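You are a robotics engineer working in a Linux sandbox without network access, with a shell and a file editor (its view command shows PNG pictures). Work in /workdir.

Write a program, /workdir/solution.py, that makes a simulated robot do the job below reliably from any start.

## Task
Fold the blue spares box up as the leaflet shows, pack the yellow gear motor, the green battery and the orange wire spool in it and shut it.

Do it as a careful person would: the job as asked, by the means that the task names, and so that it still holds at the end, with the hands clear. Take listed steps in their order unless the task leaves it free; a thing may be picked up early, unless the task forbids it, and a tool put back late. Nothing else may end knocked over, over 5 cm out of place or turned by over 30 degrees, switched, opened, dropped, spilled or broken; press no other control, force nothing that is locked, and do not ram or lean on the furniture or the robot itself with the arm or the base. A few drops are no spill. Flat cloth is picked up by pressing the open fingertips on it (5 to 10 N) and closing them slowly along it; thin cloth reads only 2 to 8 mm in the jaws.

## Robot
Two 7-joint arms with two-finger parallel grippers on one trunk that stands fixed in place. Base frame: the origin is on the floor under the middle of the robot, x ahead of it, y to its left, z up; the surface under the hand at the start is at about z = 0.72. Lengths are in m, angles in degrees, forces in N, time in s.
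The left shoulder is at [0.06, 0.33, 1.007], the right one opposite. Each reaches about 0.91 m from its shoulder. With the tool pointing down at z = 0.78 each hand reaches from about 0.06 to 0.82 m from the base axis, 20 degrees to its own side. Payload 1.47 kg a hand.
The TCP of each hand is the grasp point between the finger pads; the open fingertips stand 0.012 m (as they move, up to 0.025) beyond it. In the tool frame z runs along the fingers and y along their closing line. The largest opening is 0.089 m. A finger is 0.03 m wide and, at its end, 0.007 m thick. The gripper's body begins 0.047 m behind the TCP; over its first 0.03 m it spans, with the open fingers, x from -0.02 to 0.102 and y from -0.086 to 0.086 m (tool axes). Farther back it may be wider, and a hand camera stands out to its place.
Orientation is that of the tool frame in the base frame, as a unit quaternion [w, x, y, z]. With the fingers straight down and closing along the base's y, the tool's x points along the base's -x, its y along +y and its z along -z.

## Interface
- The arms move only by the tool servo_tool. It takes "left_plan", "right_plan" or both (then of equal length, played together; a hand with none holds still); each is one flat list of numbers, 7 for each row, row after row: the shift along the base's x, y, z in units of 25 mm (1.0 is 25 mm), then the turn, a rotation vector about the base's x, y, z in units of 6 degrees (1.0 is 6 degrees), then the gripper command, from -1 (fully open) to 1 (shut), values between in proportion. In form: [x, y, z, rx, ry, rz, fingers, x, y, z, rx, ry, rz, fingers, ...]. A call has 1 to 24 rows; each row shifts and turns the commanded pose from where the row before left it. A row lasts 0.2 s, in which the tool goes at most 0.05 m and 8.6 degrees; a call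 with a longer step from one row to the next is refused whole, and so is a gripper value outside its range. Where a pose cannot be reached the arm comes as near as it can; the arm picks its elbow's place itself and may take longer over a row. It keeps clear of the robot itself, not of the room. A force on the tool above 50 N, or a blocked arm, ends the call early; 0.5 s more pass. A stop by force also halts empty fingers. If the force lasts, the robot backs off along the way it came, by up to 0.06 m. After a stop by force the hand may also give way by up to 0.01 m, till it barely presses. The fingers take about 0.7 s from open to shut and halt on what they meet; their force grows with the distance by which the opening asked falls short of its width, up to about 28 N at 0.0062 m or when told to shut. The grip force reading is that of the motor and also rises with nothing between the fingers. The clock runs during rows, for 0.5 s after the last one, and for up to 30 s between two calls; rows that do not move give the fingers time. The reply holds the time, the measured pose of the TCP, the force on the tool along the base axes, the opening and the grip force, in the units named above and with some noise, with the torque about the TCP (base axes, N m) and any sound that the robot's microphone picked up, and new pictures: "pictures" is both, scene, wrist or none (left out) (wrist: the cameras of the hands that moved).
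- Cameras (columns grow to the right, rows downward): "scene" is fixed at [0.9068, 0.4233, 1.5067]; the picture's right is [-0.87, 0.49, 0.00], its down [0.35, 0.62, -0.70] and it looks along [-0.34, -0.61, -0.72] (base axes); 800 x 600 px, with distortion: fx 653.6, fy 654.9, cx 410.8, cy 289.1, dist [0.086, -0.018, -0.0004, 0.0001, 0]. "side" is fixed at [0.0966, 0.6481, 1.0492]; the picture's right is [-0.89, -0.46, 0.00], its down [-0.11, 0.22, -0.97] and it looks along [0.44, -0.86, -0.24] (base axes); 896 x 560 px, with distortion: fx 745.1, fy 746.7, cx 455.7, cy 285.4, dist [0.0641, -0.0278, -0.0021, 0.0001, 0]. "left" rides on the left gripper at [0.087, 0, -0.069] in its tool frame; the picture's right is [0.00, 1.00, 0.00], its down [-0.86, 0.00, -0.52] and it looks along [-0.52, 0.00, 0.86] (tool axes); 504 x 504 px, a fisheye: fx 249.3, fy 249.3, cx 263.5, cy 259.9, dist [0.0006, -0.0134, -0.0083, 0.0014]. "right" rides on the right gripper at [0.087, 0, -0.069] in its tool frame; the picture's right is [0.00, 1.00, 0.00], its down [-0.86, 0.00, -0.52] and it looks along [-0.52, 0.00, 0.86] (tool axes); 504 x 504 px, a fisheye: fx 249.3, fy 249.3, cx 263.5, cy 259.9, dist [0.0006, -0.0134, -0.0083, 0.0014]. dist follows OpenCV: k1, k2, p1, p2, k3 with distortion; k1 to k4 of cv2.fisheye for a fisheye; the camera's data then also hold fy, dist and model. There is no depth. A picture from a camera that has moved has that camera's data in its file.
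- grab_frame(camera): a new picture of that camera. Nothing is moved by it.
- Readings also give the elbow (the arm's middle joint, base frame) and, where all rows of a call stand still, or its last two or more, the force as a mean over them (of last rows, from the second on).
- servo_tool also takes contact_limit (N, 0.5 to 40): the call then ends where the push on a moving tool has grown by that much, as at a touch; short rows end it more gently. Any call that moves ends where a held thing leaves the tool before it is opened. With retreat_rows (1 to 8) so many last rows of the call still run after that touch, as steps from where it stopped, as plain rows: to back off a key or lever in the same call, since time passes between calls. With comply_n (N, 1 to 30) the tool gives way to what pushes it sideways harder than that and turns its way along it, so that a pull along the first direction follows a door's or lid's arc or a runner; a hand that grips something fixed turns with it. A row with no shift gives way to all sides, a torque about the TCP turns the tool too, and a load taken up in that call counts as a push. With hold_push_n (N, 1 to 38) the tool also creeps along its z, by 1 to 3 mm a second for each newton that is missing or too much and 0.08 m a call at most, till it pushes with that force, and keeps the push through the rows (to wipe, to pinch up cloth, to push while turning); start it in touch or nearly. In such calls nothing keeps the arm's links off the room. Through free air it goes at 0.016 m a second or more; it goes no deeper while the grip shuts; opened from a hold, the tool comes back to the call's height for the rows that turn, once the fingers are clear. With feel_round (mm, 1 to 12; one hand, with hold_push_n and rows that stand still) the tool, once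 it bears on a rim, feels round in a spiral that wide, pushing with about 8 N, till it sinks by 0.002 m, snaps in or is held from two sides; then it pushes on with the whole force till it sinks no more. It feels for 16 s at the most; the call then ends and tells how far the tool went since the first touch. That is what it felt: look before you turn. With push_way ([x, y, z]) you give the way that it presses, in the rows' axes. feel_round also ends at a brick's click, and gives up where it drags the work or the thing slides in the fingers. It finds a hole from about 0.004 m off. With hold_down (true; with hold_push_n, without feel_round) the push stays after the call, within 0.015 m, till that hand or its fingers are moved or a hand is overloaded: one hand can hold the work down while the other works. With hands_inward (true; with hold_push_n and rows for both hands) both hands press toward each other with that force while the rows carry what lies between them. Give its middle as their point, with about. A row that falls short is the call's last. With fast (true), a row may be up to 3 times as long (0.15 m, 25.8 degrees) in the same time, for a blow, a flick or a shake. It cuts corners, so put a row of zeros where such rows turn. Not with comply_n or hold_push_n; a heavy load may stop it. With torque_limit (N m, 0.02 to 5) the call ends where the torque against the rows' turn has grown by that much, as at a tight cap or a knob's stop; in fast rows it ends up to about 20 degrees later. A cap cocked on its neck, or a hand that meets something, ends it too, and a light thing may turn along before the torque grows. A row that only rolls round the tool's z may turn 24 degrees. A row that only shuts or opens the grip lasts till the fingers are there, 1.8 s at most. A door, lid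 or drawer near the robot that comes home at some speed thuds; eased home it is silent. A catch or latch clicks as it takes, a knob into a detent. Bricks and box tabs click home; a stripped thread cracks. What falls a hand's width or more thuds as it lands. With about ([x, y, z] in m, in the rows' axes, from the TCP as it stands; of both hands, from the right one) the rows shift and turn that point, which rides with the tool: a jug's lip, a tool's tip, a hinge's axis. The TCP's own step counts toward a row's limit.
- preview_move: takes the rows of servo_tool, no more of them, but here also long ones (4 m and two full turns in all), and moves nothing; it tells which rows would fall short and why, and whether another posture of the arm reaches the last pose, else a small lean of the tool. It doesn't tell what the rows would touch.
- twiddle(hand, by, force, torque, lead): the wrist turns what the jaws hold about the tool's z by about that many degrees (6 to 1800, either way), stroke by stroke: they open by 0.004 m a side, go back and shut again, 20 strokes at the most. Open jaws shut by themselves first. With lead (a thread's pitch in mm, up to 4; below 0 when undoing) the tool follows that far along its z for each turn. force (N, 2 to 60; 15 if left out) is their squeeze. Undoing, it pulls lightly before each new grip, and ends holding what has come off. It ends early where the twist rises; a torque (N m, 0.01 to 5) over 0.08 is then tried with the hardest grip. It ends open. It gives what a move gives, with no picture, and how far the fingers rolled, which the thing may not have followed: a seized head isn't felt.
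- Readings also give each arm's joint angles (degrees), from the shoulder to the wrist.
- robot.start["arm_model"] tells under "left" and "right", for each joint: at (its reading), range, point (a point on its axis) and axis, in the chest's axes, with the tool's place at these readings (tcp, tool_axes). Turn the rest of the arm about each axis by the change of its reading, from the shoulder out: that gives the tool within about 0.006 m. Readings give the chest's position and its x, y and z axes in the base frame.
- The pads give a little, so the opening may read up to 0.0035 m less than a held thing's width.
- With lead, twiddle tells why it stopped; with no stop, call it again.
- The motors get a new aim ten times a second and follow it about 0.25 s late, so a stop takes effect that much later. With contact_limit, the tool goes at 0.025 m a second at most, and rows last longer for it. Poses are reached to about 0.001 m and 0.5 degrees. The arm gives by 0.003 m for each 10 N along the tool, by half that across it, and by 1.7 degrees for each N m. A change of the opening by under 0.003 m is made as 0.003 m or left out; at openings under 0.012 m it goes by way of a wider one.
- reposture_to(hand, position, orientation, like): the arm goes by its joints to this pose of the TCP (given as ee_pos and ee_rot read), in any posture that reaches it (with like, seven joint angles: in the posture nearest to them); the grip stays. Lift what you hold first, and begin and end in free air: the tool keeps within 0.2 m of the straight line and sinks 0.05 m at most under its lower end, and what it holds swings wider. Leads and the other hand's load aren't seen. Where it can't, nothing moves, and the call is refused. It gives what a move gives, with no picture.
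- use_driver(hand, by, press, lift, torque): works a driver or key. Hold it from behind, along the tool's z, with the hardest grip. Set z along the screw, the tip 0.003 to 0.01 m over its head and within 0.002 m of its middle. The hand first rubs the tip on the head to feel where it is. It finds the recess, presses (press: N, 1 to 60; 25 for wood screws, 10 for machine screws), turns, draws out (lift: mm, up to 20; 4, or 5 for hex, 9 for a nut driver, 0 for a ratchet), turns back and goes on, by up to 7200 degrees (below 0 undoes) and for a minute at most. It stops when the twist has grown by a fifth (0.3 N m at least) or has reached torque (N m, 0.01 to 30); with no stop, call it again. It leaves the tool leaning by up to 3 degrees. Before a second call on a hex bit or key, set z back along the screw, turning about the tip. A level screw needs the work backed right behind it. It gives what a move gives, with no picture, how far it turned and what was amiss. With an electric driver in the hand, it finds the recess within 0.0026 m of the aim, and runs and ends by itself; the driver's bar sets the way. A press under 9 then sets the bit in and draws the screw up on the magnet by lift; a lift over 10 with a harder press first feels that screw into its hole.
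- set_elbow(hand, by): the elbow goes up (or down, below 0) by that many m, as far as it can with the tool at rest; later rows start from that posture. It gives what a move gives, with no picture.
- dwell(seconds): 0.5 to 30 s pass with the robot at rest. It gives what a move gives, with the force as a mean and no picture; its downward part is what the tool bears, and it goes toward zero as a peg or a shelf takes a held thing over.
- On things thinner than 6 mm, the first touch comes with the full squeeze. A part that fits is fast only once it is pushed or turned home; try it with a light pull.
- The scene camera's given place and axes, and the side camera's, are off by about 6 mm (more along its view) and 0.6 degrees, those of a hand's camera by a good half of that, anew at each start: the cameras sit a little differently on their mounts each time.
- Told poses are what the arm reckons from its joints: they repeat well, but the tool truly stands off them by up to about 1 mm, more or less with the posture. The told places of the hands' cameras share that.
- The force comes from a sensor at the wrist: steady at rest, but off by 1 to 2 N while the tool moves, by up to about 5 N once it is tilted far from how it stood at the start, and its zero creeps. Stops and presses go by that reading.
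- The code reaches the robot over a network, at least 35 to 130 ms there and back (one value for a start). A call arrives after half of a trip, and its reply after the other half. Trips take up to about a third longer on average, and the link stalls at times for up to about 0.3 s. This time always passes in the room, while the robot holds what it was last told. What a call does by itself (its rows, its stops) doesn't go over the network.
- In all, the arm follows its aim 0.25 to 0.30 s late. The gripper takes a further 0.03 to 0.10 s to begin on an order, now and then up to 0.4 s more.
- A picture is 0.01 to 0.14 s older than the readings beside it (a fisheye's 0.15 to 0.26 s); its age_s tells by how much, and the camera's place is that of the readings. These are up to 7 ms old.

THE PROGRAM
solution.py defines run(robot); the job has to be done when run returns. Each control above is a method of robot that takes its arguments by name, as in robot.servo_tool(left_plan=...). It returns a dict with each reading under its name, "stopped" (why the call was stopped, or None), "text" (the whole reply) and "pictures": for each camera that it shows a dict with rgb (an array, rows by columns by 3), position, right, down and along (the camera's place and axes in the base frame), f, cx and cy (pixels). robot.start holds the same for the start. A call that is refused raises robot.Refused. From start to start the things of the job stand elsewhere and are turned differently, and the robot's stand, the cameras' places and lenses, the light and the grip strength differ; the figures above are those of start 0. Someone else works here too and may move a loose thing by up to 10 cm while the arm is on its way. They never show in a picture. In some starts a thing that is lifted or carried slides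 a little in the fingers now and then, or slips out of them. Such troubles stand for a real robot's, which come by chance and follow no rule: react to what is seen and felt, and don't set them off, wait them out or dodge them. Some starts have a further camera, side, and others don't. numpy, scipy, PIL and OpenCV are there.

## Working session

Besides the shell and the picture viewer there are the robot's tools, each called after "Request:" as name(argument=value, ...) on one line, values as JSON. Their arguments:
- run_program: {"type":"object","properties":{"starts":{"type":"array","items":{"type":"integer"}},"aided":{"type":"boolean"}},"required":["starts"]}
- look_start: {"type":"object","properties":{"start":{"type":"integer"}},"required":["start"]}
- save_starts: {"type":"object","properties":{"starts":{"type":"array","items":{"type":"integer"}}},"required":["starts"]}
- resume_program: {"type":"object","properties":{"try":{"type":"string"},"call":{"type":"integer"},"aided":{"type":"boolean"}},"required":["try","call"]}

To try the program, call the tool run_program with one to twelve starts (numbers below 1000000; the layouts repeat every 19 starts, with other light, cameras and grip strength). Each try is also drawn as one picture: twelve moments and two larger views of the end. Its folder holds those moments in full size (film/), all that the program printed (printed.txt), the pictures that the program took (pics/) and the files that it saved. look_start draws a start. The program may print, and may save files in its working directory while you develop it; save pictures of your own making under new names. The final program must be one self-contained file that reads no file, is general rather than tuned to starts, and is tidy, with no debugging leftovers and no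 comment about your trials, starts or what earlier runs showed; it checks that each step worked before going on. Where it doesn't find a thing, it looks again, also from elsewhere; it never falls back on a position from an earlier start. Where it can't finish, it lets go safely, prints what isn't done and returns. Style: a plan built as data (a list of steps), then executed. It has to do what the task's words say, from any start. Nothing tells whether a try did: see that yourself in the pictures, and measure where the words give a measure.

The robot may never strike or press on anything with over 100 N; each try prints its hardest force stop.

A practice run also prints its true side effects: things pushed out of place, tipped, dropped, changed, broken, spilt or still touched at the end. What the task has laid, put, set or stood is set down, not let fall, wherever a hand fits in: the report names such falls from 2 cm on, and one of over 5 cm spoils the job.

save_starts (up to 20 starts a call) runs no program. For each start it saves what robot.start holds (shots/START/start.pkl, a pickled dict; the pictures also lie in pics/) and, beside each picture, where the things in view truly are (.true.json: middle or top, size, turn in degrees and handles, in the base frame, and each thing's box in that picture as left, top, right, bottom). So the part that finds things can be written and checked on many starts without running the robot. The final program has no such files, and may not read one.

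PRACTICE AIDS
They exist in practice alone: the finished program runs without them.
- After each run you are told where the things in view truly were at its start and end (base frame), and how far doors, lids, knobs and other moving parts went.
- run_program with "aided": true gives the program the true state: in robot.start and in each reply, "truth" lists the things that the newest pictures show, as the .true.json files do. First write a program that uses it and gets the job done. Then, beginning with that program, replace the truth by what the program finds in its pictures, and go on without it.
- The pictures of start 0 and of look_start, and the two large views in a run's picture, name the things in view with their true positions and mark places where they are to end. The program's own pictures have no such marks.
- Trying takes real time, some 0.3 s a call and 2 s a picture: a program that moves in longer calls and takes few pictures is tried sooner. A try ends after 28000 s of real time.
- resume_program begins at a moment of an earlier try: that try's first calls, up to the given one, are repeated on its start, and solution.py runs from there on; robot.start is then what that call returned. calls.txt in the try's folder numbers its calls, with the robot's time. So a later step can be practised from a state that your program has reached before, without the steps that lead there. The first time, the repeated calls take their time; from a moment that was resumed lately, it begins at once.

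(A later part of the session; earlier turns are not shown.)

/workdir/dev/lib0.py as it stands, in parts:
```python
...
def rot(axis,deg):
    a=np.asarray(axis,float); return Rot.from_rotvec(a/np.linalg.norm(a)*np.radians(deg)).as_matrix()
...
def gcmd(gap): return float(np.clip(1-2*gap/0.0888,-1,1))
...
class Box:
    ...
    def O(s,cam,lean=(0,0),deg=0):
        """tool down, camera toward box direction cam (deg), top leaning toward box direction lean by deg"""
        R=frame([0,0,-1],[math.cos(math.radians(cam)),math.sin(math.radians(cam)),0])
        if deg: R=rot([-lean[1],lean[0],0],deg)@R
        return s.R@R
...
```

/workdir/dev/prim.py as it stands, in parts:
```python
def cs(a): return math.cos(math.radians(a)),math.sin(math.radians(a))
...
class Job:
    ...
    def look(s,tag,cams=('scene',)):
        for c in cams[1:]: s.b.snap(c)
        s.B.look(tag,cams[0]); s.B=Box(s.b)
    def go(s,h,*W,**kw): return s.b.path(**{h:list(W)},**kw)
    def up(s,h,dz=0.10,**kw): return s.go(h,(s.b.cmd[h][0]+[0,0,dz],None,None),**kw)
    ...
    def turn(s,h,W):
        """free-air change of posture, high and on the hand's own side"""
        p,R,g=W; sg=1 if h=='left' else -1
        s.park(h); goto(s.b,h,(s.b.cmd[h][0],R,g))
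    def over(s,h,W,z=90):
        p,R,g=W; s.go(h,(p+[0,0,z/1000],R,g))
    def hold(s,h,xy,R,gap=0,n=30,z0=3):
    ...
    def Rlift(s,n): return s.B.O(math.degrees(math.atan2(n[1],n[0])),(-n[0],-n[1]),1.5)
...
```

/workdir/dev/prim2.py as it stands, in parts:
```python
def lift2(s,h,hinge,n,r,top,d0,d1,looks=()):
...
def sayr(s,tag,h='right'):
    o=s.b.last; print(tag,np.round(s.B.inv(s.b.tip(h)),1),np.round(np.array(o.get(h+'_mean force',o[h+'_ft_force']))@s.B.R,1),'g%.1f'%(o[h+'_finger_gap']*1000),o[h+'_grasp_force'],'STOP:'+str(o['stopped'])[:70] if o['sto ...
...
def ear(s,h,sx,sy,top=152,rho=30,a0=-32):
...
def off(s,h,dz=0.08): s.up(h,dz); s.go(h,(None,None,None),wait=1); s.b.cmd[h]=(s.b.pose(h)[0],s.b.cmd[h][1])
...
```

```bash
cd /workdir; cat dev/prim2.py; cat dev/e13.py dev/e14.py dev/e15.py
```

```text
def lift2(s,h,hinge,n,r,top,d0,d1,looks=()):
    B=s.B; hinge=np.array(hinge,float); n=np.array(n,float); R=s.Rlift(n)
    L=lambda u,z:B.W((*(hinge+n*u),z),R,0,(-15,0,0))
    def at():
        p,Rm=s.b.pose(h); q=B.inv(p+Rm@[-0.015,0,tipz(0)]); return (q[:2]-hinge)@n,q[2]
    s.over(h,L(r+8,0),75); s.go(h,L(r+8,6),wait=2); f0=s.b.F(h)
    def F():
        f=(np.array(s.b.last[h+'_mean force'])-f0)@B.R; return np.array([f[:2]@n,f[2]])
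    s.go(h,L(r+8,-3),step=0.002,contact_limit=4); z=at()[1]; c=np.array([r+3,z]); log=['z%.1f'%z]; d=d0
    for i in range(12):
        s.go(h,L(*c),step=0.003,wait=2); f=F(); log.append('%.1f,%.1f:%.1f,%.1f'%(*at(),*f))
        if f[0]>d-1.5: break
        c+=[-min(3.5,(d-f[0])/1.5),np.clip((f[1]-1.0)/3.5,-0.7,1)]
    u0,z=at(); log.append('|'); a=0; looks=list(looks)
    for i in range(40):
        d=d0 if i<2 else d1
        ax=np.array(cs(a)); c=c+np.array([-ax[1],ax[0]])*(3.0 if i<2 else 6.0)-ax*np.clip((d-f@ax)/2.0,-1.5,2)
        s.go(h,L(*c),step=0.003,wait=2); f=F(); u,w=at(); a=math.degrees(math.atan2(w-z,u-u0+r)); log.append('%.0f,%.0f:%.1f,%.1f'%(u,w,*f))
        if np.hypot(*f)<1: print(*log); raise RuntimeError('slipped')
        if looks and a>looks[0]: s.look('a%.0f'%a); looks.pop(0)
        if a>top: break
    pass
    return L,c,at,F
def brief(s,tag,keys=('front wall','wall top','inner wall'),cam='scene'):
    s.b.snap(cam); print(tag,[s.b.truth[k]['now'] for k in keys if k in s.b.truth],np.round(s.B.inv(s.b.truth['blue spares box']['centre'])))
Job.look=lambda s,tag,cams=('scene',):[brief(s,tag,cam=c) for c in cams]
Job.look=lambda s,tag,cams=('scene',):[brief(s,tag,('front wall','wall top','inner wall','left side','right side','left front ear','right front ear'),cam=c) for c in cams]
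def sayr(s,tag,h='right'):
    o=s.b.last; print(tag,np.round(s.B.inv(s.b.tip(h)),1),np.round(np.array(o.get(h+'_mean force',o[h+'_ft_force']))@s.B.R,1),'g%.1f'%(o[h+'_finger_gap']*1000),o[h+'_grasp_force'],'STOP:'+str(o['stopped'])[:70] if o['stopped'] else '',*[l for l in o['text'].split('\n') if 'sound' in l or 'heard' in l or 'short' in l or 'click' in l])
K=('front wall','wall top','inner wall','left side','right side','left front ear','right front ear','left back ear','right back ear')
Job.look=lambda s,tag,cams=('scene',):[brief(s,tag,K,cam=c) for c in cams]
def relook(s,tag): s.look(tag); s.B=Box(s.b)
def side(s,sx,goal=147.5):
    B=s.B; h='right'
    RH=B.O(90-sx*-45,(-sx,1),30)
    s.turn('left',(None,RH,1.0)); s.turn('right',(None,s.Rlift((sx,0)),1.0))
    s.hold('left',(-sx*28,12),RH)
    L=s.lift('right',(sx*81.5,0),(sx,0),39.7,36,13)
    def ang():
        p,Rm=s.b.pose(h); q=B.inv(p+Rm@[-0.015,0,tipz(0)]); q0=B.inv(L(0,0)[0]+L(0,0)[1]@[-0.015,0,tipz(0)])
        u=sx*(q[0]-q0[0]); z=q[2]-1.5; return math.degrees(math.atan2(z,u)+math.asin(1.5/math.hypot(u,z)))
    top=150; s.wall(L,h,39.7,12,top)
    for i in range(4):
        a=ang()
        if a>goal-1: break
        t=top+min(8,(goal-a)*1.3); s.wall(L,h,39.7,top,t); top=t
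    s.r.dwell(seconds=7); s.look('over %.1f %.1f'%(top,ang()))
    s.wall(L,h,39.7,top,78); s.up('right',0.08); s.up('left',0.08); relook(s,'side')
def ear(s,h,sx,sy,top=152,rho=30,a0=-32):
    B=s.B; R=B.O(90*sy,(sx,0),3); Rb=B.R.T@R
    V=np.array([(x,y,0) for x in(-15,15) for y in(-7,7)]+[(x,y,0) for x in(-8,8) for y in(-12,12)],float)@Rb.T
    def W(a,off=0,z=9):
        c,n=cs(a); u=np.array([-sx*n,sy*c,0]); m=np.array([sx*c,sy*n,0])
        dd=-V@m; w=np.exp((dd-dd.max())/3); t=(w@V)/w.sum()
        return B.W(np.array([sx*82,sy*58.5,z])+u*(rho-t@u)+m*(1.5+dd.max()+off),R)
    s.over(h,W(a0,8),70); s.go(h,W(a0,8))
    s.go(h,*[W(a) for a in np.linspace(a0,top,23)],wait=1); s.r.dwell(seconds=6); s.look('  ear')
    s.go(h,*[W(a) for a in np.linspace(top,80,9)],W(80,4,80))
Job.ear=ear
def front(s):
    B=s.B; RH=B.O(90,(0,1),30)
    s.turn('left',(None,RH,1.0)); s.turn('right',(None,s.Rlift((0,-1)),1.0))
    s.hold('left',(0,35),RH)
    L,c,at,F=lift2(s,'right',(0,-61.5),(0,-1),85.7,58,9,4.5)
    s.go('right',*[L(u,z) for u,z in ((36,66),(28,58),(20,50),(12,42),(6,35),(3,32),(1,32))],step=0.005,wait=2)
    s.r.dwell(seconds=4); s.look('up')
    s.go('right',L(35,25),L(80,25),L(85,90)); s.look('rel')
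def square(s,h,sx):
    B=s.B; R=B.O(90 if h=='left' else -90,(sx,0),15); W=lambda x,z:B.W((sx*(x+6),-20,z),R)
    s.over(h,W(100,33),40); s.go(h,W(100,33),W(82,33),step=0.006,wait=3); s.r.dwell(seconds=4); sayr(s,'sq',h); s.go(h,W(95,33),W(95,75))
K=('back wall','lid','left lid wing','right lid wing','lid flap')
def off(s,h,dz=0.08): s.up(h,dz); s.go(h,(None,None,None),wait=1); s.b.cmd[h]=(s.b.pose(h)[0],s.b.cmd[h][1])
def flap(s,h,hinge,n,r,goal,d,xy,RH,rho=24):
    B=s.B; g=OTHER[h]; n=np.array(n,float)
    s.turn(g,(None,RH,1.0)); s.turn(h,(None,s.Rlift(n),1.0))
    s.hold(g,xy,RH,n=34); p0=s.b.tip(g)
    L=s.lift(h,hinge,n,r,40,d)
    def ang():
        p,Rm=s.b.pose(h); q=B.inv(p+Rm@[-0.015,0,tipz(0)]); q0=B.inv(L(0,0)[0]+L(0,0)[1]@[-0.015,0,tipz(0)])
        u=(q[:2]-q0[:2])@n; z=q[2]-1.5; return math.degrees(math.atan2(z,u)+math.asin(1.5/math.hypot(u,z)))
    top=goal+4; s.wall(L,h,r,14,top,rho)
    for i in range(4):
        a=ang()
        if a>goal-1: break
        t=top+min(8,(goal-a)*1.3); s.wall(L,h,r,top,t,rho); top=t
    s.r.dwell(seconds=7); sayr(s,'',h); s.look('over %.1f %.1f'%(top,ang()))
    s.wall(L,h,r,top,85,rho); off(s,h); off(s,g); relook(s,'set')
K=('front wall','wall top','inner wall','left side','right side')
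def run(robot):
    s=Job(robot); B=s.B; h='right'; RH=B.O(0,(0,1),35); X=-45
    s.up('left',0.002); s.b.cmd['left']=s.b.pose('left'); s.up('left',0.06)
    s.hold('left',(X,38),RH,n=36); y0=B.inv(s.b.tip('left'))[1]
    L,c,at,F=lift2(s,'right',(X,-61.5),(0,-1),89,58,9,4.5)
    s.go(h,*[L(u,z) for u,z in ((36,66),(28,60),(20,58),(10,58),(2,62),(-6,66),(-14,63),(-22,56),(-30,50),(-42,46),(-50,40),(-56,30),(-57,20),(-56,12),(-55,6),(-52,3))],step=0.004,wait=2); sayr(s,'rolled'); s.look('')
    c=np.array([-47,3.]); 
    for i in range(14):
        o=s.go(h,L(*c),step=0.002,wait=2); f=F(); u,z=at(); sh=B.inv(s.b.tip('left'))[1]-y0; Y=-61.5-(u+30)-sh
        print('%.1f,%.1f sh%.1f'%(Y,z,sh),np.round(f,1),end=' '); s.look('')
        if Y<-52 or f[0]<-26: break
        c+=[3,np.clip(4.5-z,-1,1)]
    s.go(h,(None,None,None),wait=4,hold_push_n=20,hold_down=True,push_way=[0,0,-1]); sayr(s,'anchor'); s.look('')
    s.b.cmd['left']=s.b.pose('left'); s.up('left',0.06); sayr(s,'free'); s.look('')
    p,R=s.b.pose(h); Y=B.inv(p+R@[0.015,0,tipz(0)])[1]
    R=B.O(0,(1,0),20); W=lambda z:B.W((68,Y-3,z),R,0,(15,0,0))
    s.go('left',B.W((68,40,70),R,0,(15,0,0)),W(65)); s.go('left',W(52),wait=2); sayr(s,'above','left')
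    for z in (47,45,43,41,39,37,35,33):
        o=s.go('left',W(z),step=0.002,wait=2); sayr(s,z,'left'); s.look('   ')
        if s.b.truth['wall top']['now']>87: break
    s.up('left',0.08); s.go(h,(s.b.pose(h)[0]+B.R@[0,0.005,0.004],None,None)); s.up(h,0.1); s.look('rel',('scene','right'))
K=('back wall','lid','left lid wing','right lid wing','lid flap')
def off(s,h,dz=0.08): s.up(h,dz); s.go(h,(None,None,None),wait=1); s.b.cmd[h]=(s.b.pose(h)[0],s.b.cmd[h][1])
def flap(s,h,hinge,n,r,goal,d,xy,RH,rho=24):
    B=s.B; g=OTHER[h]; n=np.array(n,float)
    s.turn(g,(None,RH,1.0)); s.turn(h,(None,s.Rlift(n),1.0))
    s.hold(g,xy,RH,n=34); p0=s.b.tip(g)
    L=s.lift(h,hinge,n,r,40,d)
    def ang():
        p,Rm=s.b.pose(h); q=B.inv(p+Rm@[-0.015,0,tipz(0)]); q0=B.inv(L(0,0)[0]+L(0,0)[1]@[-0.015,0,tipz(0)])
        u=(q[:2]-q0[:2])@n; z=q[2]-1.5; return math.degrees(math.atan2(z,u)+math.asin(1.5/math.hypot(u,z)))
    top=goal+4; s.wall(L,h,r,14,top,rho)
    for i in range(4):
        a=ang()
        if a>goal-1: break
        t=top+min(8,(goal-a)*1.3); s.wall(L,h,r,top,t,rho); top=t
    s.r.dwell(seconds=7); sayr(s,'',h); s.look('over %.1f %.1f'%(top,ang()))
    s.wall(L,h,r,top,85,rho); off(s,h); off(s,g); relook(s,'set')
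def run(robot):
    s=Job(robot); B=s.B
    flap(s,'left',(76.5,171),(1,0),32.5,160,15,(-20,165),B.O(-45,(-1,-1),30))
    B=s.B; flap(s,'right',(-76.5,171),(-1,0),32.5,160,15,(15,175),B.O(-45,(1,1),30))
    B=s.B; flap(s,'left',(0,216.6),(0,1),32.9,170,17,(0,148),B.O(0,(0,-1),35))
    s.look('',('right','left'))
def run(robot):
    s=Job(robot); B=s.B; h='left'; RH=B.O(0,(0,-1),40)
    s.turn('right',(None,RH,1.0)); s.turn(h,(None,s.Rlift((0,1)),1.0))
    s.hold('right',(0,-56),RH,n=22,z0=44); sayr(s,'hold')
    L,c,at,F=lift2(s,h,(0,61.5),(0,1),156.6,58,7,4,(20,50))
    s.go(h,*[L(u,z) for u,z in ((70,130),(50,125),(25,123),(4,125))],step=0.006,wait=2); sayr(s,'up',h); s.look('')
    for a in (15,30,45,55,62,68,73,77,81,85,88,90,92):
        c,n=cs(a); o=s.go(h,L(-85*n+1.5*c,43.5+85*c+1.5*n),step=0.004,wait=2); sayr(s,a,h)
        if a in(30,55,68,77,85,92): s.look('')
    s.r.dwell(seconds=8)
    s.up(h,0.02); s.look('rel'); s.up(h,0.12); s.look('rel'); off(s,'right'); s.r.dwell(seconds=5); s.look('',('scene','side'))
```

View /workdir/start0/pics/000_scene.png

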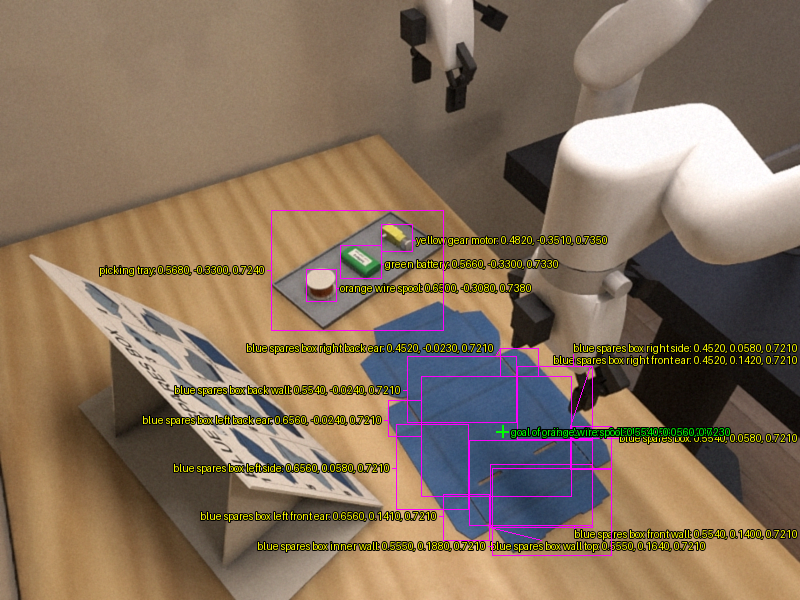

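```bash
cd /workdir; ls runs/031_start11 runs/031_start11/pics pics; cat runs/031_start11/printed.txt | tail -40; tail -3 runs/031_start11/calls.txt; cat dev/cam.py dev/crop.py dev/clear.py
```

```text
pics:
all_scene.png
all_side.png
blank.png
c.png
layouts.png
leaf9.png
t.png
t2.png

runs/031_start11:
calls.txt
film
film.png
pics
printed.txt
solution.py

runs/031_start11/pics:
410_scene.json
410_scene.png
443_scene.json
443_scene.png
457_scene.json
457_scene.png
462_scene.json
462_scene.png
465_scene.json
465_scene.png
468_scene.json
468_scene.png
471_scene.json
471_scene.png
474_scene.json
474_scene.png
477_scene.json
477_scene.png
481_scene.json
481_scene.png
484_scene.json
484_scene.png
486_scene.json
486_scene.png
490_scene.json
490_scene.png
491_side.json
491_side.png
hold [  0.4 -55.8  45. ] [ 1.1 -0.9 21.4] g0.0 22.3 
a22 [4.8, 12.5, 96.1, 97.6, 102.4] [ 0. -1.  3.]
a52 [4.8, 51.7, 96.1, 97.6, 102.4] [ 0. -1.  2.]
up [  0.4  81.  125.3] [-0.1  0.  -0.1] g0.0 22.6 
 [-0.8, 26.8, 96.1, 97.6, 102.3] [ 0. -1.  2.]
15 [ -0.2  55.8 126. ] [-0.1 -0.2 -0.1] g0.0 23.1 
30 [ -0.6  35.9 117.5] [-0.1  0.  -0.1] g0.0 22.7 
 [-0.8, 26.8, 96.1, 97.6, 102.3] [ 0. -1.  2.]
45 [ -0.   17.6 104.6] [-0.1  0.   0. ] g0.0 22.7 
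55 [-0.1  8.5 93. ] [ 0.  -0.1 -0.1] g0.0 22.6 
 [-0.8, 26.8, 96.1, 97.6, 102.3] [ 0. -1.  2.]
62 [-0.2  2.5 84.4] [-0.1 -0.1 -0. ] g0.0 23.0 
68 [-0.3 -1.2 76.1] [-0.1  0.  -0. ] g0.0 23.1 
 [-0.8, 26.8, 96.1, 97.6, 102.3] [ 0. -1.  2.]
73 [ 0.  -4.2 69.3] [-0.  -0.1 -0.2] g0.0 22.4 
77 [ 0.4 -5.7 63.3] [-0.1  0.   0. ] g0.0 22.0 
 [-0.8, 26.8, 96.1, 97.6, 102.3] [ 0. -1.  2.]
81 [ 0.2 -6.8 57.7] [-0.2  0.1 -0.1] g0.0 22.5 
85 [-0.5 -8.2 51.6] [-0.1  0.1 -0.2] g0.0 23.2 
 [-0.8, 26.8, 96.1, 97.6, 102.3] [ 0. -1.  2.]
88 [ 0.1 -8.7 47.7] [ 0.1  0.  -0. ] g0.0 23.0 
90 [ 0.1 -8.7 44.2] [-0.1  0.1 -0.2] g0.0 22.9 
92 [-0.2 -8.6 41.3] [-0.2  0.1 -0.1] g0.0 22.7 
 [-0.8, 26.8, 96.0, 97.6, 102.3] [ 0. -1.  2.]
rel [-0.8, 26.8, 96.0, 97.5, 102.3] [ 0. -1.  2.]
rel [-0.8, 26.8, 96.0, 97.5, 102.3] [ 0. -1.  2.]
 [-0.9, 26.8, 96.0, 97.5, 102.3] [ 0. -1.  2.]
 [-0.9, 26.8, 96.0, 97.5, 102.3] [ 0. -1.  2.]
435 785.1 s dwell
436 785.2 s grab_frame
437 785.4 s grab_frame
import numpy as np, cv2, pickle, json, glob
def project(p, P):
    P=np.asarray(P,float); d=P-np.asarray(p['position'])
    x=d@np.asarray(p['right']); y=d@np.asarray(p['down']); z=d@np.asarray(p['along'])
    k=p['dist']
    if p['model']=='fisheye':
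        r=np.hypot(x,y)+1e-12; t=np.arctan2(r,z); t2=t*t
        s=t*(1+t2*(k[0]+t2*(k[1]+t2*(k[2]+t2*k[3]))))/r
        u,v=x*s,y*s
    else:
        x=x/z;y=y/z;r2=x*x+y*y; s=1+r2*(k[0]+r2*(k[1]+r2*k[4]))
        u=x*s+2*k[2]*x*y+k[3]*(r2+2*x*x); v=y*s+k[2]*(r2+2*y*y)+2*k[3]*x*y
    return np.stack([p['f']*u+p['cx'],p['fy']*v+p['cy']],-1)
def ortho(p,c,yaw,xr,yr,res,z):
    xs=np.arange(xr[0],xr[1],res); ys=np.arange(yr[1],yr[0],-res)
    X,Y=np.meshgrid(xs,ys); a=np.radians(yaw)
    P=np.stack([c[0]+X*np.cos(a)-Y*np.sin(a),c[1]+X*np.sin(a)+Y*np.cos(a),np.full_like(X,z)],-1)
    uv=project(p,P).astype(np.float32)
    return cv2.remap(p['rgb'],uv[...,0],uv[...,1],cv2.INTER_CUBIC)
def load(s):
    d=pickle.load(open(f'/workdir/shots/{s}/start.pkl','rb')); T={}
    for f in glob.glob(f'/workdir/shots/{s}/pics/*.true.json'):
        for t in json.load(open(f))['things']: T[t['name']]=t
    return d,T
def loadpic(path):
    from PIL import Image
    p=json.load(open(path.replace('.png','.json'))); p['rgb']=np.array(Image.open(path).convert('RGB')); return p
import sys,json,numpy as np,cv2
sys.path.insert(0,'/workdir/dev')
from cam import *
# usage: crop.py out x,y,z half_m files...
out=sys.argv[1]; P=np.array([float(v) for v in sys.argv[2].split(',')]); hm=float(sys.argv[3]); T=[]
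for f in sys.argv[4:]:
    im=cv2.imread(f); c=json.load(open(f[:-4]+'.json'))
    u=project(c,P[None])[0]; d=np.linalg.norm(P-np.array(c['position'])); r=max(10,c['f']*hm/d); S=420
    k=S/(2*r); M=np.array([[k,0,S/2-k*u[0]],[0,k,S/2-k*u[1]]])
    t=cv2.warpAffine(im,M,(S,S),flags=cv2.INTER_CUBIC); t=np.clip(255*(t/255.)**0.7,0,255).astype(np.uint8)
    cv2.putText(t,f.split('/')[-1],(5,15),0,0.5,(0,255,255),1); T.append(t)
while len(T)%3: T.append(np.zeros_like(T[0]))
cv2.imwrite(out,np.vstack([np.hstack(T[i:i+3]) for i in range(0,len(T),3)]))
def hand_boxes(gap=0.0):
    t=tipz(gap/1000)*1000; g=gap/2
    return np.array([[-15,15,-g-7,g+7,t-38,t],[-8,8,-g-12,g+12,t-38,t-10],[-20,20,-g-27,g+27,t-56,t-34],[-20,20,-max(g+33,50),max(g+33,50),-60,t-54],
      [-30,30,-50,50,-90,-50],[-40,40,-50,50,-135,-90],[-60,-35,-17,17,-130,-75],[75,113,-22,22,-105,-57],[35,95,-10,10,-140,-90],[-46,46,-46,46,-290,-135]],float)/1000
def hand_pts(gap=0.0,res=0.008):
    P=[]
    for b in hand_boxes(gap):
        g=np.stack(np.meshgrid(*[np.linspace(b[2*i],b[2*i+1],max(2,int((b[2*i+1]-b[2*i])/res)+2)) for i in range(3)],indexing='ij'),-1)
        m=np.ones(g.shape[:3],bool); m[1:-1,1:-1,1:-1]=False; P.append(g[m])
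    return np.vstack(P)
def gapof(g): return (1-g)/2*88.8
def dist_to_hand(P,W):
    q=(P-W[0])@W[1]; bx=hand_boxes(gapof(W[2])); lo=bx[:,0::2]; hi=bx[:,1::2]
    d=np.maximum(lo[None]-q[:,None],q[:,None]-hi[None]); s=np.linalg.norm(np.maximum(d,0),axis=2)+np.minimum(d.max(2),0)
    i,j=np.unravel_index(s.argmin(),s.shape); return round(s[i,j]*1000,1),j
def world_pts(W): return hand_pts(gapof(W[2]))@W[1].T+W[0]
def clearance(W1,W2): return dist_to_hand(world_pts(W1),W2),dist_to_hand(world_pts(W2),W1)[1]
```

View /workdir/pics/leaf9.png

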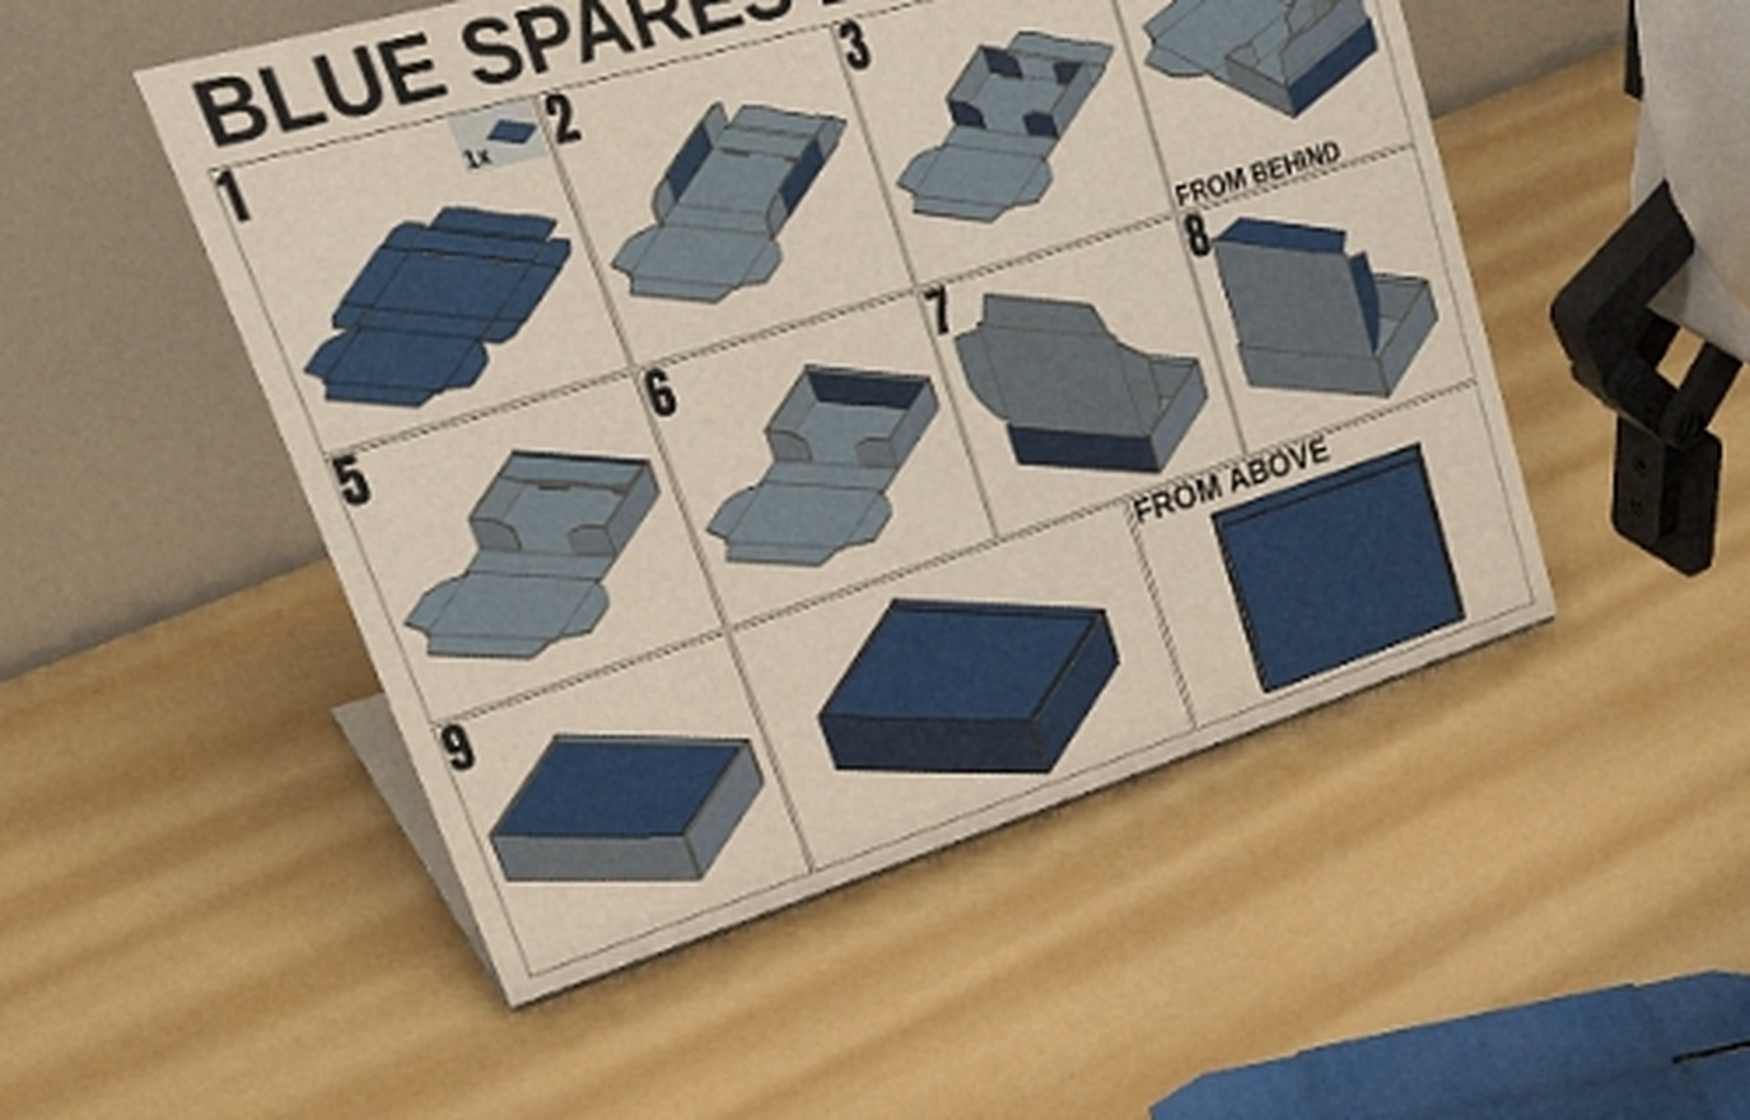

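View /workdir/runs/031_start11/film.png

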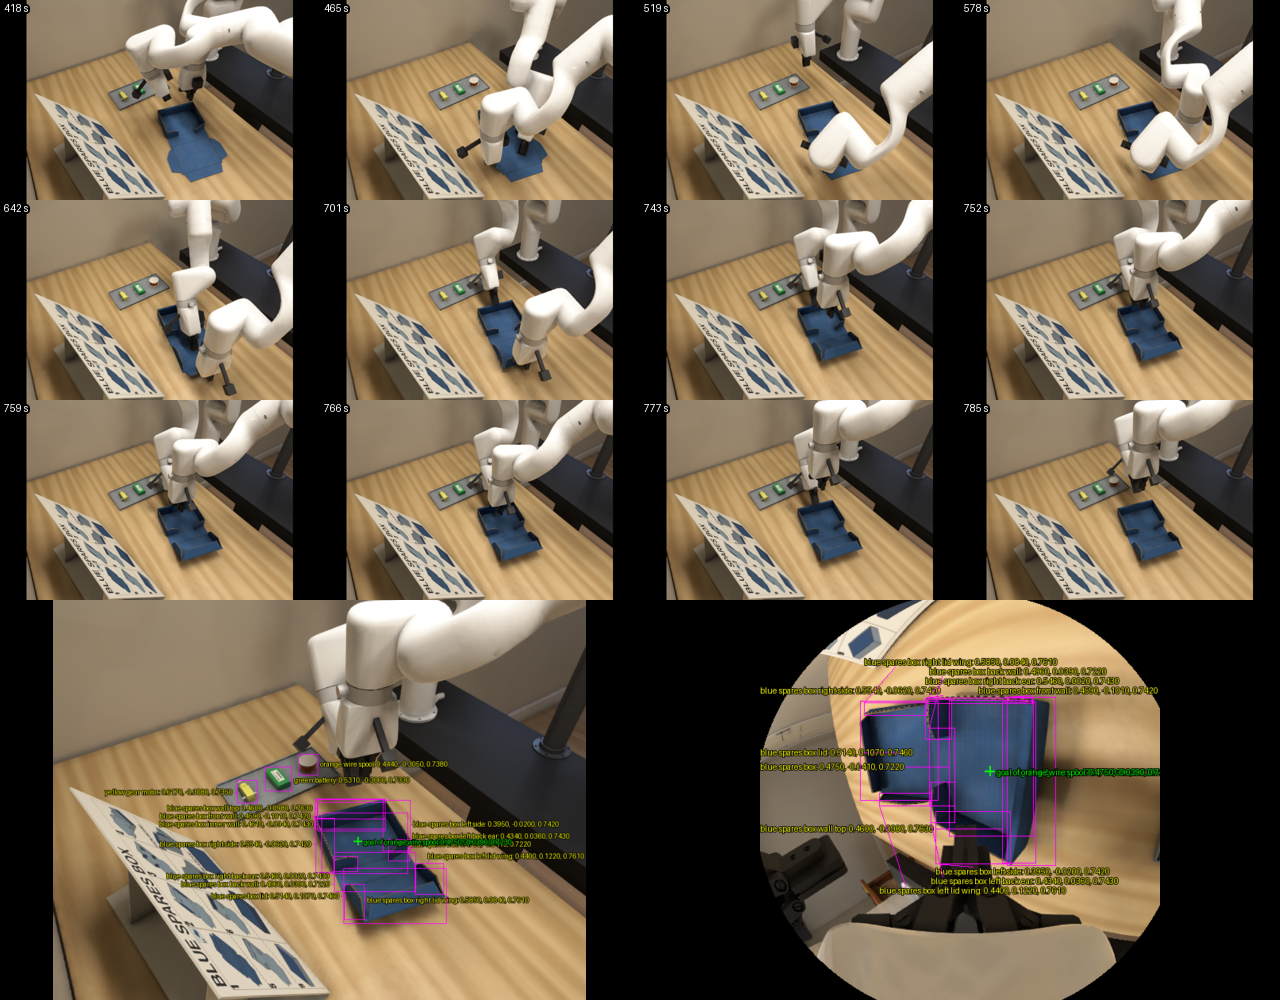

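```bash
cd /workdir
cat > dev/e16.py <<'E'
K=('back wall','lid','left lid wing','right lid wing','lid flap','left back ear','right back ear')
def run(robot):
    s=Job(robot); B=s.B; h='left'; s.look('0')
    RH=B.O(0,(0,-1),40)
    s.turn('right',(None,RH,1.0)); s.turn(h,(None,B.O(90),1.0))
    s.hold('right',(0,-56),RH,n=22,z0=44); sayr(s,'hold')
    ear(s,h,-1,1,top=156,a0=45); s.look('ear'); s.up(h,0.05)
    s.turn(h,(None,s.Rlift((0,1)),1.0))
    L,c,at,F=lift2(s,h,(0,61.5),(0,1),156.6,58,7,4,(12,20,35,50))
    s.go(h,*[L(u,z) for u,z in ((70,130),(50,125),(25,123),(4,125))],step=0.006,wait=2); sayr(s,'up',h); s.look('')
    for a in (15,30,45,55,62,68,73,77,81,85,88,90,92):
        c,n=cs(a); o=s.go(h,L(-85*n+1.5*c,43.5+85*c+1.5*n),step=0.004,wait=2); sayr(s,a,h)
        if a in(30,55,68,77,85,92): s.look('')
    s.r.dwell(seconds=8)
    s.up(h,0.02); s.look('rel'); s.up(h,0.12); s.look('rel'); off(s,'right'); s.r.dwell(seconds=5); s.look('',('scene','side'))
E
cat dev/lib0.py dev/prim.py dev/prim2.py dev/e16.py > solution.py
```

```text
(no output)
```

Request:
resume_program(try="runs/030_start11", call=357, aided=true)

```text
start 11: the program ran to its end; ended at 808 s after 94 calls; force stops 0; side effects: none; picture: runs/032_start11/film.png
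truly, at the start (base frame, m): blue spares box middle [0.48, -0.029, 0.721], turned -16.0 degrees; yellow gear motor middle [0.617, -0.308, 0.735], turned 180.0 degrees; blue spares box inside top [0.481, -0.027, 0.723], turned -16.0 degrees; green battery middle [0.531, -0.306, 0.733], turned 90.0 degrees; orange wire spool middle [0.444, -0.305, 0.738], turned 90.0 degrees; blue spares box back wall middle [0.503, 0.051, 0.721], turned to -0.0 degrees (shut 90.0, open 0.0); blue spares box left back ear middle [0.404, 0.077, 0.721], turned to 0.0 degrees (shut 90.0, open 0.0); blue spares box left side middle [0.382, -0.001, 0.721], turned to 0.0 degrees (shut 90.0, open 0.0); blue spares box lid middle [0.523, 0.125, 0.721], turned to -0.0 degrees (shut 90.0, open 0.0); blue spares box front wall middle [0.458, -0.108, 0.721], turned to -0.0 degrees (shut 90.0, open 0.0); blue spares box left lid wing middle [0.435, 0.152, 0.721], turned to 0.0 degrees (shut 90.0, open 0.0); blue spares box right back ear middle [0.6, 0.022, 0.721], turned to 0.0 degrees (shut 90.0, open 0.0); blue spares box right side middle [0.579, -0.056, 0.721], turned to 0.0 degrees (shut 90.0, open 0.0); blue spares box left front ear middle [0.359, -0.082, 0.721], turned to -0.0 degrees (shut 90.0, open 0.0); blue spares box wall top middle [0.452, -0.131, 0.721], turned to -0.0 degrees (shut 90.0, open 0.0); blue spares box right lid wing middle [0.613, 0.102, 0.721], turned to 0.0 degrees (shut 90.0, open 0.0)
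truly, at the end (base frame, m): blue spares box middle [0.476, -0.04, 0.721], turned -15.0 degrees; yellow gear motor middle [0.617, -0.308, 0.735], turned 180.0 degrees; blue spares box inside top [0.477, -0.038, 0.723], turned -15.0 degrees; green battery middle [0.531, -0.306, 0.733], turned 90.0 degrees; orange wire spool middle [0.444, -0.305, 0.738], turned 90.0 degrees; blue spares box wall top middle [0.461, -0.096, 0.763], turned to 74.9 degrees (shut 90.0, open 0.0); blue spares box inner wall middle [0.462, -0.093, 0.744], turned to 103.8 degrees (shut 90.0, open 0.0); blue spares box lid flap middle [0.471, -0.058, 0.757], turned to 102.3 degrees (shut 90.0, open 0.0); blue spares box front wall middle [0.46, -0.1, 0.742], turned to 89.5 degrees (shut 90.0, open 0.0); blue spares box lid middle [0.485, -0.005, 0.761], turned to 125.0 degrees (shut 90.0, open 0.0); blue spares box left side middle [0.397, -0.019, 0.742], turned to 87.7 degrees (shut 90.0, open 0.0); blue spares box right side middle [0.556, -0.061, 0.742], turned to 87.7 degrees (shut 90.0, open 0.0); blue spares box left lid wing middle [0.416, 0.008, 0.748], turned to 114.0 degrees (shut 90.0, open 0.0); blue spares box right lid wing middle [0.553, -0.028, 0.749], turned to 114.6 degrees (shut 90.0, open 0.0); blue spares box left back ear middle [0.409, 0.014, 0.742], turned to 172.0 degrees (shut 90.0, open 0.0); blue spares box right back ear middle [0.562, -0.026, 0.742], turned to 172.0 degrees (shut 90.0, open 0.0)
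truly, parts that move: blue spares box back wall turns from 90 (shut) to 0 (open) degrees: -0 at the start, -0.5 to 43.7 on the way, 43.7 at the end; blue spares box left back ear turns from 90 (shut) to 0 (open) degrees: 0 at the start, 0 to 172.1 on the way, 172 at the end; blue spares box left side turns from 90 (shut) to 0 (open) degrees: 0 at the start, 0 to 91.5 on the way, 87.7 at the end; blue spares box lid turns from 90 (shut) to 0 (open) degrees: -0 at the start, -0 to 126.7 on the way, 125 at the end; blue spares box front wall turns from 90 (shut) to 0 (open) degrees: -0 at the start, -0 to 90.6 on the way, 89.5 at the end; blue spares box left lid wing turns from 90 (shut) to 0 (open) degrees: 0 at the start, 0 to 133.6 on the way, 114 at the end; blue spares box right back ear turns from 90 (shut) to 0 (open) degrees: 0 at the start, 0 to 172.1 on the way, 172 at the end; blue spares box right side turns from 90 (shut) to 0 (open) degrees: 0 at the start, 0 to 89 on the way, 87.7 at the end
0 [-0.1, 0.1, 96.1, 97.6, 102.4, 73.0, 86.8] [0. 0. 2.]
hold [  0.1 -56.   45. ] [-0.3 -0.8 21.9] g0.0 22.6 
  ear [-0.4, 0.3, 96.2, 97.6, 102.4, 162.4, 86.8] [-0.  1.  2.]
ear [-0.4, 0.3, 96.2, 97.6, 102.4, 97.0, 86.8] [-0.  1.  2.]
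a13 [-0.5, 6.7, 96.2, 97.6, 102.4, 97.0, 86.7] [0. 0. 2.]
a22 [-0.5, 12.2, 96.1, 97.6, 102.4, 97.0, 86.7] [0. 0. 2.]
a36 [-0.5, 14.8, 96.1, 97.6, 102.4, 97.0, 86.7] [0. 0. 1.]
a51 [-0.5, 14.7, 96.1, 97.6, 102.4, 96.9, 86.7] [0. 0. 1.]
up [  0.2  79.7 125.7] [1.4 0.1 2.4] g0.0 21.8 
 [23.1, 84.5, 96.1, 97.6, 102.4, 96.9, 86.7] [0. 0. 1.]
15 [ -0.   55.5 125.9] [0.4 1.7 1.8] g0.0 22.5 
30 [  0.6  35.3 118.7] [0.8 1.1 3.2] g0.0 22.0 
 [39.6, 87.3, 107.4, 107.0, 102.4, 140.2, 86.7] [0. 0. 1.]
45 [ -0.1  17.2 103.9] [-0.4  0.2  0.8] g0.0 21.6 
55 [ 0.1  7.8 93.1] [0.5 0.1 1.5] g0.0 21.9 
 [38.9, 106.2, 108.7, 111.4, 102.4, 161.6, 156.6] [0. 0. 1.]
62 [ 0.1  2.2 84.3] [0.1 0.3 1.1] g0.0 22.3 
68 [ 0.3 -2.3 75.9] [-0.4  0.1  1. ] g0.0 22.1 
 [38.9, 116.6, 107.1, 109.6, 102.4, 169.8, 165.4] [0. 0. 1.]
73 [ 0.2 -4.4 69.3] [0.6 0.1 2. ] g0.0 22.5 
77 [ 0.1 -6.6 63.9] [ 0.3 -0.1  2.9] g0.0 22.3 
 [38.9, 123.9, 111.5, 103.8, 102.4, 172.0, 172.0] [0. 0. 1.]
81 [ 0.1 -8.2 59.5] [-0.4 -0.2  4.8] g0.0 22.3 
85 [ 0.3 -9.4 57.2] [-3.6  1.9 10.5] g0.0 21.9 
 [38.9, 126.3, 116.4, 116.4, 102.4, 172.0, 172.0] [0. 0. 1.]
88 [  0.3 -10.3  55.7] [-7.2  3.2 16.9] g0.0 22.3 
90 [  0.6 -11.   55.1] [-7.6  2.6 19.6] g0.0 21.9 
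92 [  0.7 -12.1  53.9] [-9.3  3.5 23. ] g0.0 22.3 
 [38.9, 126.0, 133.6, 133.6, 102.4, 172.0, 172.0] [1. 0. 1.]
rel [43.7, 126.4, 126.7, 127.1, 102.3, 172.0, 172.0] [1. 0. 1.]
rel [43.7, 125.8, 124.5, 124.8, 102.3, 172.0, 172.0] [1. 0. 1.]
 [43.7, 125.0, 114.0, 114.6, 102.3, 172.0, 172.0] [1. 0. 1.]
 [43.7, 125.0, 114.0, 114.6, 102.3, 172.0, 172.0] [1. 0. 1.]
```

```bash
cd /workdir
cat > dev/e17.py <<'E'
K=('back wall','lid','left lid wing','right lid wing','lid flap','left back ear','right back ear')
def run(robot):
    s=Job(robot); B=s.B; h='left'; s.look('0')
    RH=B.O(0,(0,-1),35)
    s.turn('right',(None,RH,1.0)); s.turn(h,(None,B.O(90),1.0))
    s.hold('right',(0,-8),RH,n=25); sayr(s,'hold')
    ear(s,h,-1,1,top=150,a0=45); s.look('ear'); s.up(h,0.05)
    R0=B.O(90,(0,1),45); G=24
    s.turn(h,(None,R0,gcmd(G/1000)))
    def W(a,g):
        Q=rot([1,0,0],a); p=np.array([0,61.5,1.5])+Q@(np.array([-75,158,17])-[0,61.5,1.5]); R=B.R@Q@B.R.T@R0
        return (B.W(p,R,3)[0],R,gcmd(g/1000))
    s.over(h,W(0,G),60); s.go(h,W(0,G),wait=1); sayr(s,'at',h); s.go(h,W(0,0),wait=5); sayr(s,'grip',h); s.look('')
    for a in range(10,91,10):
        s.go(h,W(a-5,0),W(a,0),wait=2); sayr(s,a,h)
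        if a in(20,50,90): s.look('')
    s.r.dwell(seconds=7); s.go(h,*[W(a,0) for a in range(85,50,-5)],wait=2); sayr(s,'back',h); s.look('')
    s.go(h,W(55,G),wait=4); s.go(h,(s.b.cmd[h][0]-s.b.cmd[h][1][:,2]*0.07,None,None)); s.up(h,0.05); off(s,'right',0.1); s.look('rel',('scene','side'))
E
cat dev/lib0.py dev/prim.py dev/prim2.py dev/e17.py > solution.py
```

```text
(no output)
```

Request:
resume_program(try="runs/030_start11", call=357, aided=true)

```text
start 11: the program ran to its end; ended at 744 s after 51 calls; force stops 0; side effects: none; picture: runs/033_start11/film.png
truly, at the start (base frame, m): blue spares box middle [0.48, -0.029, 0.721], turned -16.0 degrees; yellow gear motor middle [0.617, -0.308, 0.735], turned 180.0 degrees; blue spares box inside top [0.481, -0.027, 0.723], turned -16.0 degrees; green battery middle [0.531, -0.306, 0.733], turned 90.0 degrees; orange wire spool middle [0.444, -0.305, 0.738], turned 90.0 degrees; blue spares box back wall middle [0.503, 0.051, 0.721], turned to -0.0 degrees (shut 90.0, open 0.0); blue spares box left back ear middle [0.404, 0.077, 0.721], turned to 0.0 degrees (shut 90.0, open 0.0); blue spares box left side middle [0.382, -0.001, 0.721], turned to 0.0 degrees (shut 90.0, open 0.0); blue spares box lid middle [0.523, 0.125, 0.721], turned to -0.0 degrees (shut 90.0, open 0.0); blue spares box front wall middle [0.458, -0.108, 0.721], turned to -0.0 degrees (shut 90.0, open 0.0); blue spares box left lid wing middle [0.435, 0.152, 0.721], turned to 0.0 degrees (shut 90.0, open 0.0); blue spares box right back ear middle [0.6, 0.022, 0.721], turned to 0.0 degrees (shut 90.0, open 0.0); blue spares box right side middle [0.579, -0.056, 0.721], turned to 0.0 degrees (shut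 90.0, open 0.0); blue spares box left front ear middle [0.359, -0.082, 0.721], turned to -0.0 degrees (shut 90.0, open 0.0); blue spares box wall top middle [0.452, -0.131, 0.721], turned to -0.0 degrees (shut 90.0, open 0.0); blue spares box right lid wing middle [0.613, 0.102, 0.721], turned to 0.0 degrees (shut 90.0, open 0.0)
truly, at the end (base frame, m): blue spares box middle [0.476, -0.041, 0.721], turned -15.0 degrees; yellow gear motor middle [0.617, -0.308, 0.735], turned 180.0 degrees; blue spares box inside top [0.477, -0.039, 0.723], turned -15.0 degrees; green battery middle [0.531, -0.306, 0.733], turned 90.0 degrees; orange wire spool middle [0.444, -0.305, 0.738], turned 90.0 degrees; blue spares box wall top middle [0.461, -0.097, 0.762], turned to 94.0 degrees (shut 90.0, open 0.0); blue spares box inner wall middle [0.462, -0.093, 0.742], turned to 85.0 degrees (shut 90.0, open 0.0); blue spares box front wall middle [0.46, -0.1, 0.742], turned to 89.3 degrees (shut 90.0, open 0.0); blue spares box left side middle [0.398, -0.02, 0.742], turned to 91.4 degrees (shut 90.0, open 0.0); blue spares box right side middle [0.555, -0.061, 0.742], turned to 89.8 degrees (shut 90.0, open 0.0); blue spares box left back ear middle [0.435, 0.029, 0.741], turned to 93.0 degrees (shut 90.0, open 0.0); blue spares box right back ear middle [0.548, 0.002, 0.742], turned to 87.1 degrees (shut 90.0, open 0.0); blue spares box back wall middle [0.497, 0.037, 0.73], turned to 24.7 degrees (shut 90.0, open 0.0); blue spares box left lid wing middle [0.439, 0.121, 0.776], turned to 90.0 degrees (shut 90.0, open 0.0); blue spares box lid flap middle [0.525, 0.146, 0.797], turned to 102.4 degrees (shut 90.0, open 0.0); blue spares box lid middle [0.515, 0.105, 0.762],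 turned to -0.8 degrees (shut 90.0, open 0.0)
truly, parts that move: blue spares box back wall turns from 90 (shut) to 0 (open) degrees: -0 at the start, -0.1 to 66.4 on the way, 24.7 at the end; blue spares box left back ear turns from 90 (shut) to 0 (open) degrees: 0 at the start, 0 to 156.4 on the way, 93 at the end; blue spares box left side turns from 90 (shut) to 0 (open) degrees: 0 at the start, 0 to 91.5 on the way, 91.4 at the end; blue spares box lid turns from 90 (shut) to 0 (open) degrees: -0 at the start, -0.8 to 9.7 on the way, -0.8 at the end; blue spares box front wall turns from 90 (shut) to 0 (open) degrees: -0 at the start, -0 to 90.6 on the way, 89.3 at the end; blue spares box left lid wing turns from 90 (shut) to 0 (open) degrees: 0 at the start, 0 to 104.2 on the way, 90 at the end; blue spares box right back ear turns from 90 (shut) to 0 (open) degrees: 0 at the start, 0 to 87.7 on the way, 87.1 at the end; blue spares box right side turns from 90 (shut) to 0 (open) degrees: 0 at the start, 0 to 89.8 on the way, 89.8 at the end
0 [-0.1, 0.1, 96.1, 97.6, 102.4, 73.0, 86.8] [0. 0. 2.]
hold [ 0.7 -6.5 14.2] [-0.5  0.1 24.6] g0.0 22.8 
  ear [0.0, -0.0, 96.2, 97.6, 102.4, 156.0, 86.8] [0. 0. 1.]
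ear [0.0, -0.0, 96.2, 97.6, 102.4, 93.2, 86.7] [0. 0. 1.]
at [-74.8 157.5  16.9] [-0.5 -0.3 -0.3] g24.0 0.1 
grip [-75.5 158.2  17.3] [-1.2  0.2 -0.1] g2.9 24.9 
 [0.1, 0.0, 90.2, 97.6, 102.4, 93.1, 86.7] [ 1. -1.  1.]
10 [-75.  154.5  33.6] [-2.1  1.5 -0.8] g2.9 24.6 
20 [-74.7 148.1  49.5] [-1.5  3.6 -0.9] g2.9 24.8 
 [11.5, 6.5, 90.4, 97.6, 102.4, 93.1, 86.7] [ 1. -1.  4.]
30 [-75.1 139.4  62.9] [-1.6  4.4 -0.7] g2.9 24.4 
40 [-75.1 127.6  74.8] [-2.2  4.1 -0.1] g2.9 25.1 
50 [-75.3 113.5  85.1] [-1.5  3.4  0. ] g2.9 24.8 
 [43.9, 5.6, 90.5, 97.6, 102.4, 93.1, 86.7] [ 1. -1.  2.]
60 [-75.5  97.7  92.7] [-2.   3.   0.1] g2.9 24.9 
70 [-75.5  80.6  97.5] [-1.7  2.8  0.2] g2.9 24.4 
80 [-75.4  74.5  98.8] [-0.6  0.9  0.4] g2.9 25.2 STOP:stopped in row 3 (right hand): the arm was blocked; the commanded pose left hand out of reach, approached as far as the arm can: row 2 (row 2: the arm would meet the other arm; short by 0.01 m and 5.0 degrees)
90 [-75.2  74.3  99.1] [-0.1  0.8  0.5] g2.9 24.5  left hand out of reach, approached as far as the arm can: row 1 (row 1: the arm would meet the other arm; short by 0.012 m and 5.0 degrees)
 [64.5, 8.8, 90.2, 97.6, 102.4, 93.1, 87.6] [ 2. -4.  2.]
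back [-75.3 130.6  93.8] [ 0.2 -1.  -0.2] g2.9 24.4 
 [28.3, 1.4, 90.1, 97.6, 102.4, 93.0, 87.1] [ 1.  3. 11.]
rel [24.7, -0.8, 90.0, 97.6, 102.4, 93.0, 87.1] [ 1. -1.  1.]
rel [24.7, -0.8, 90.0, 97.6, 102.4, 93.0, 87.1] [ 1. -1.  1.]
```

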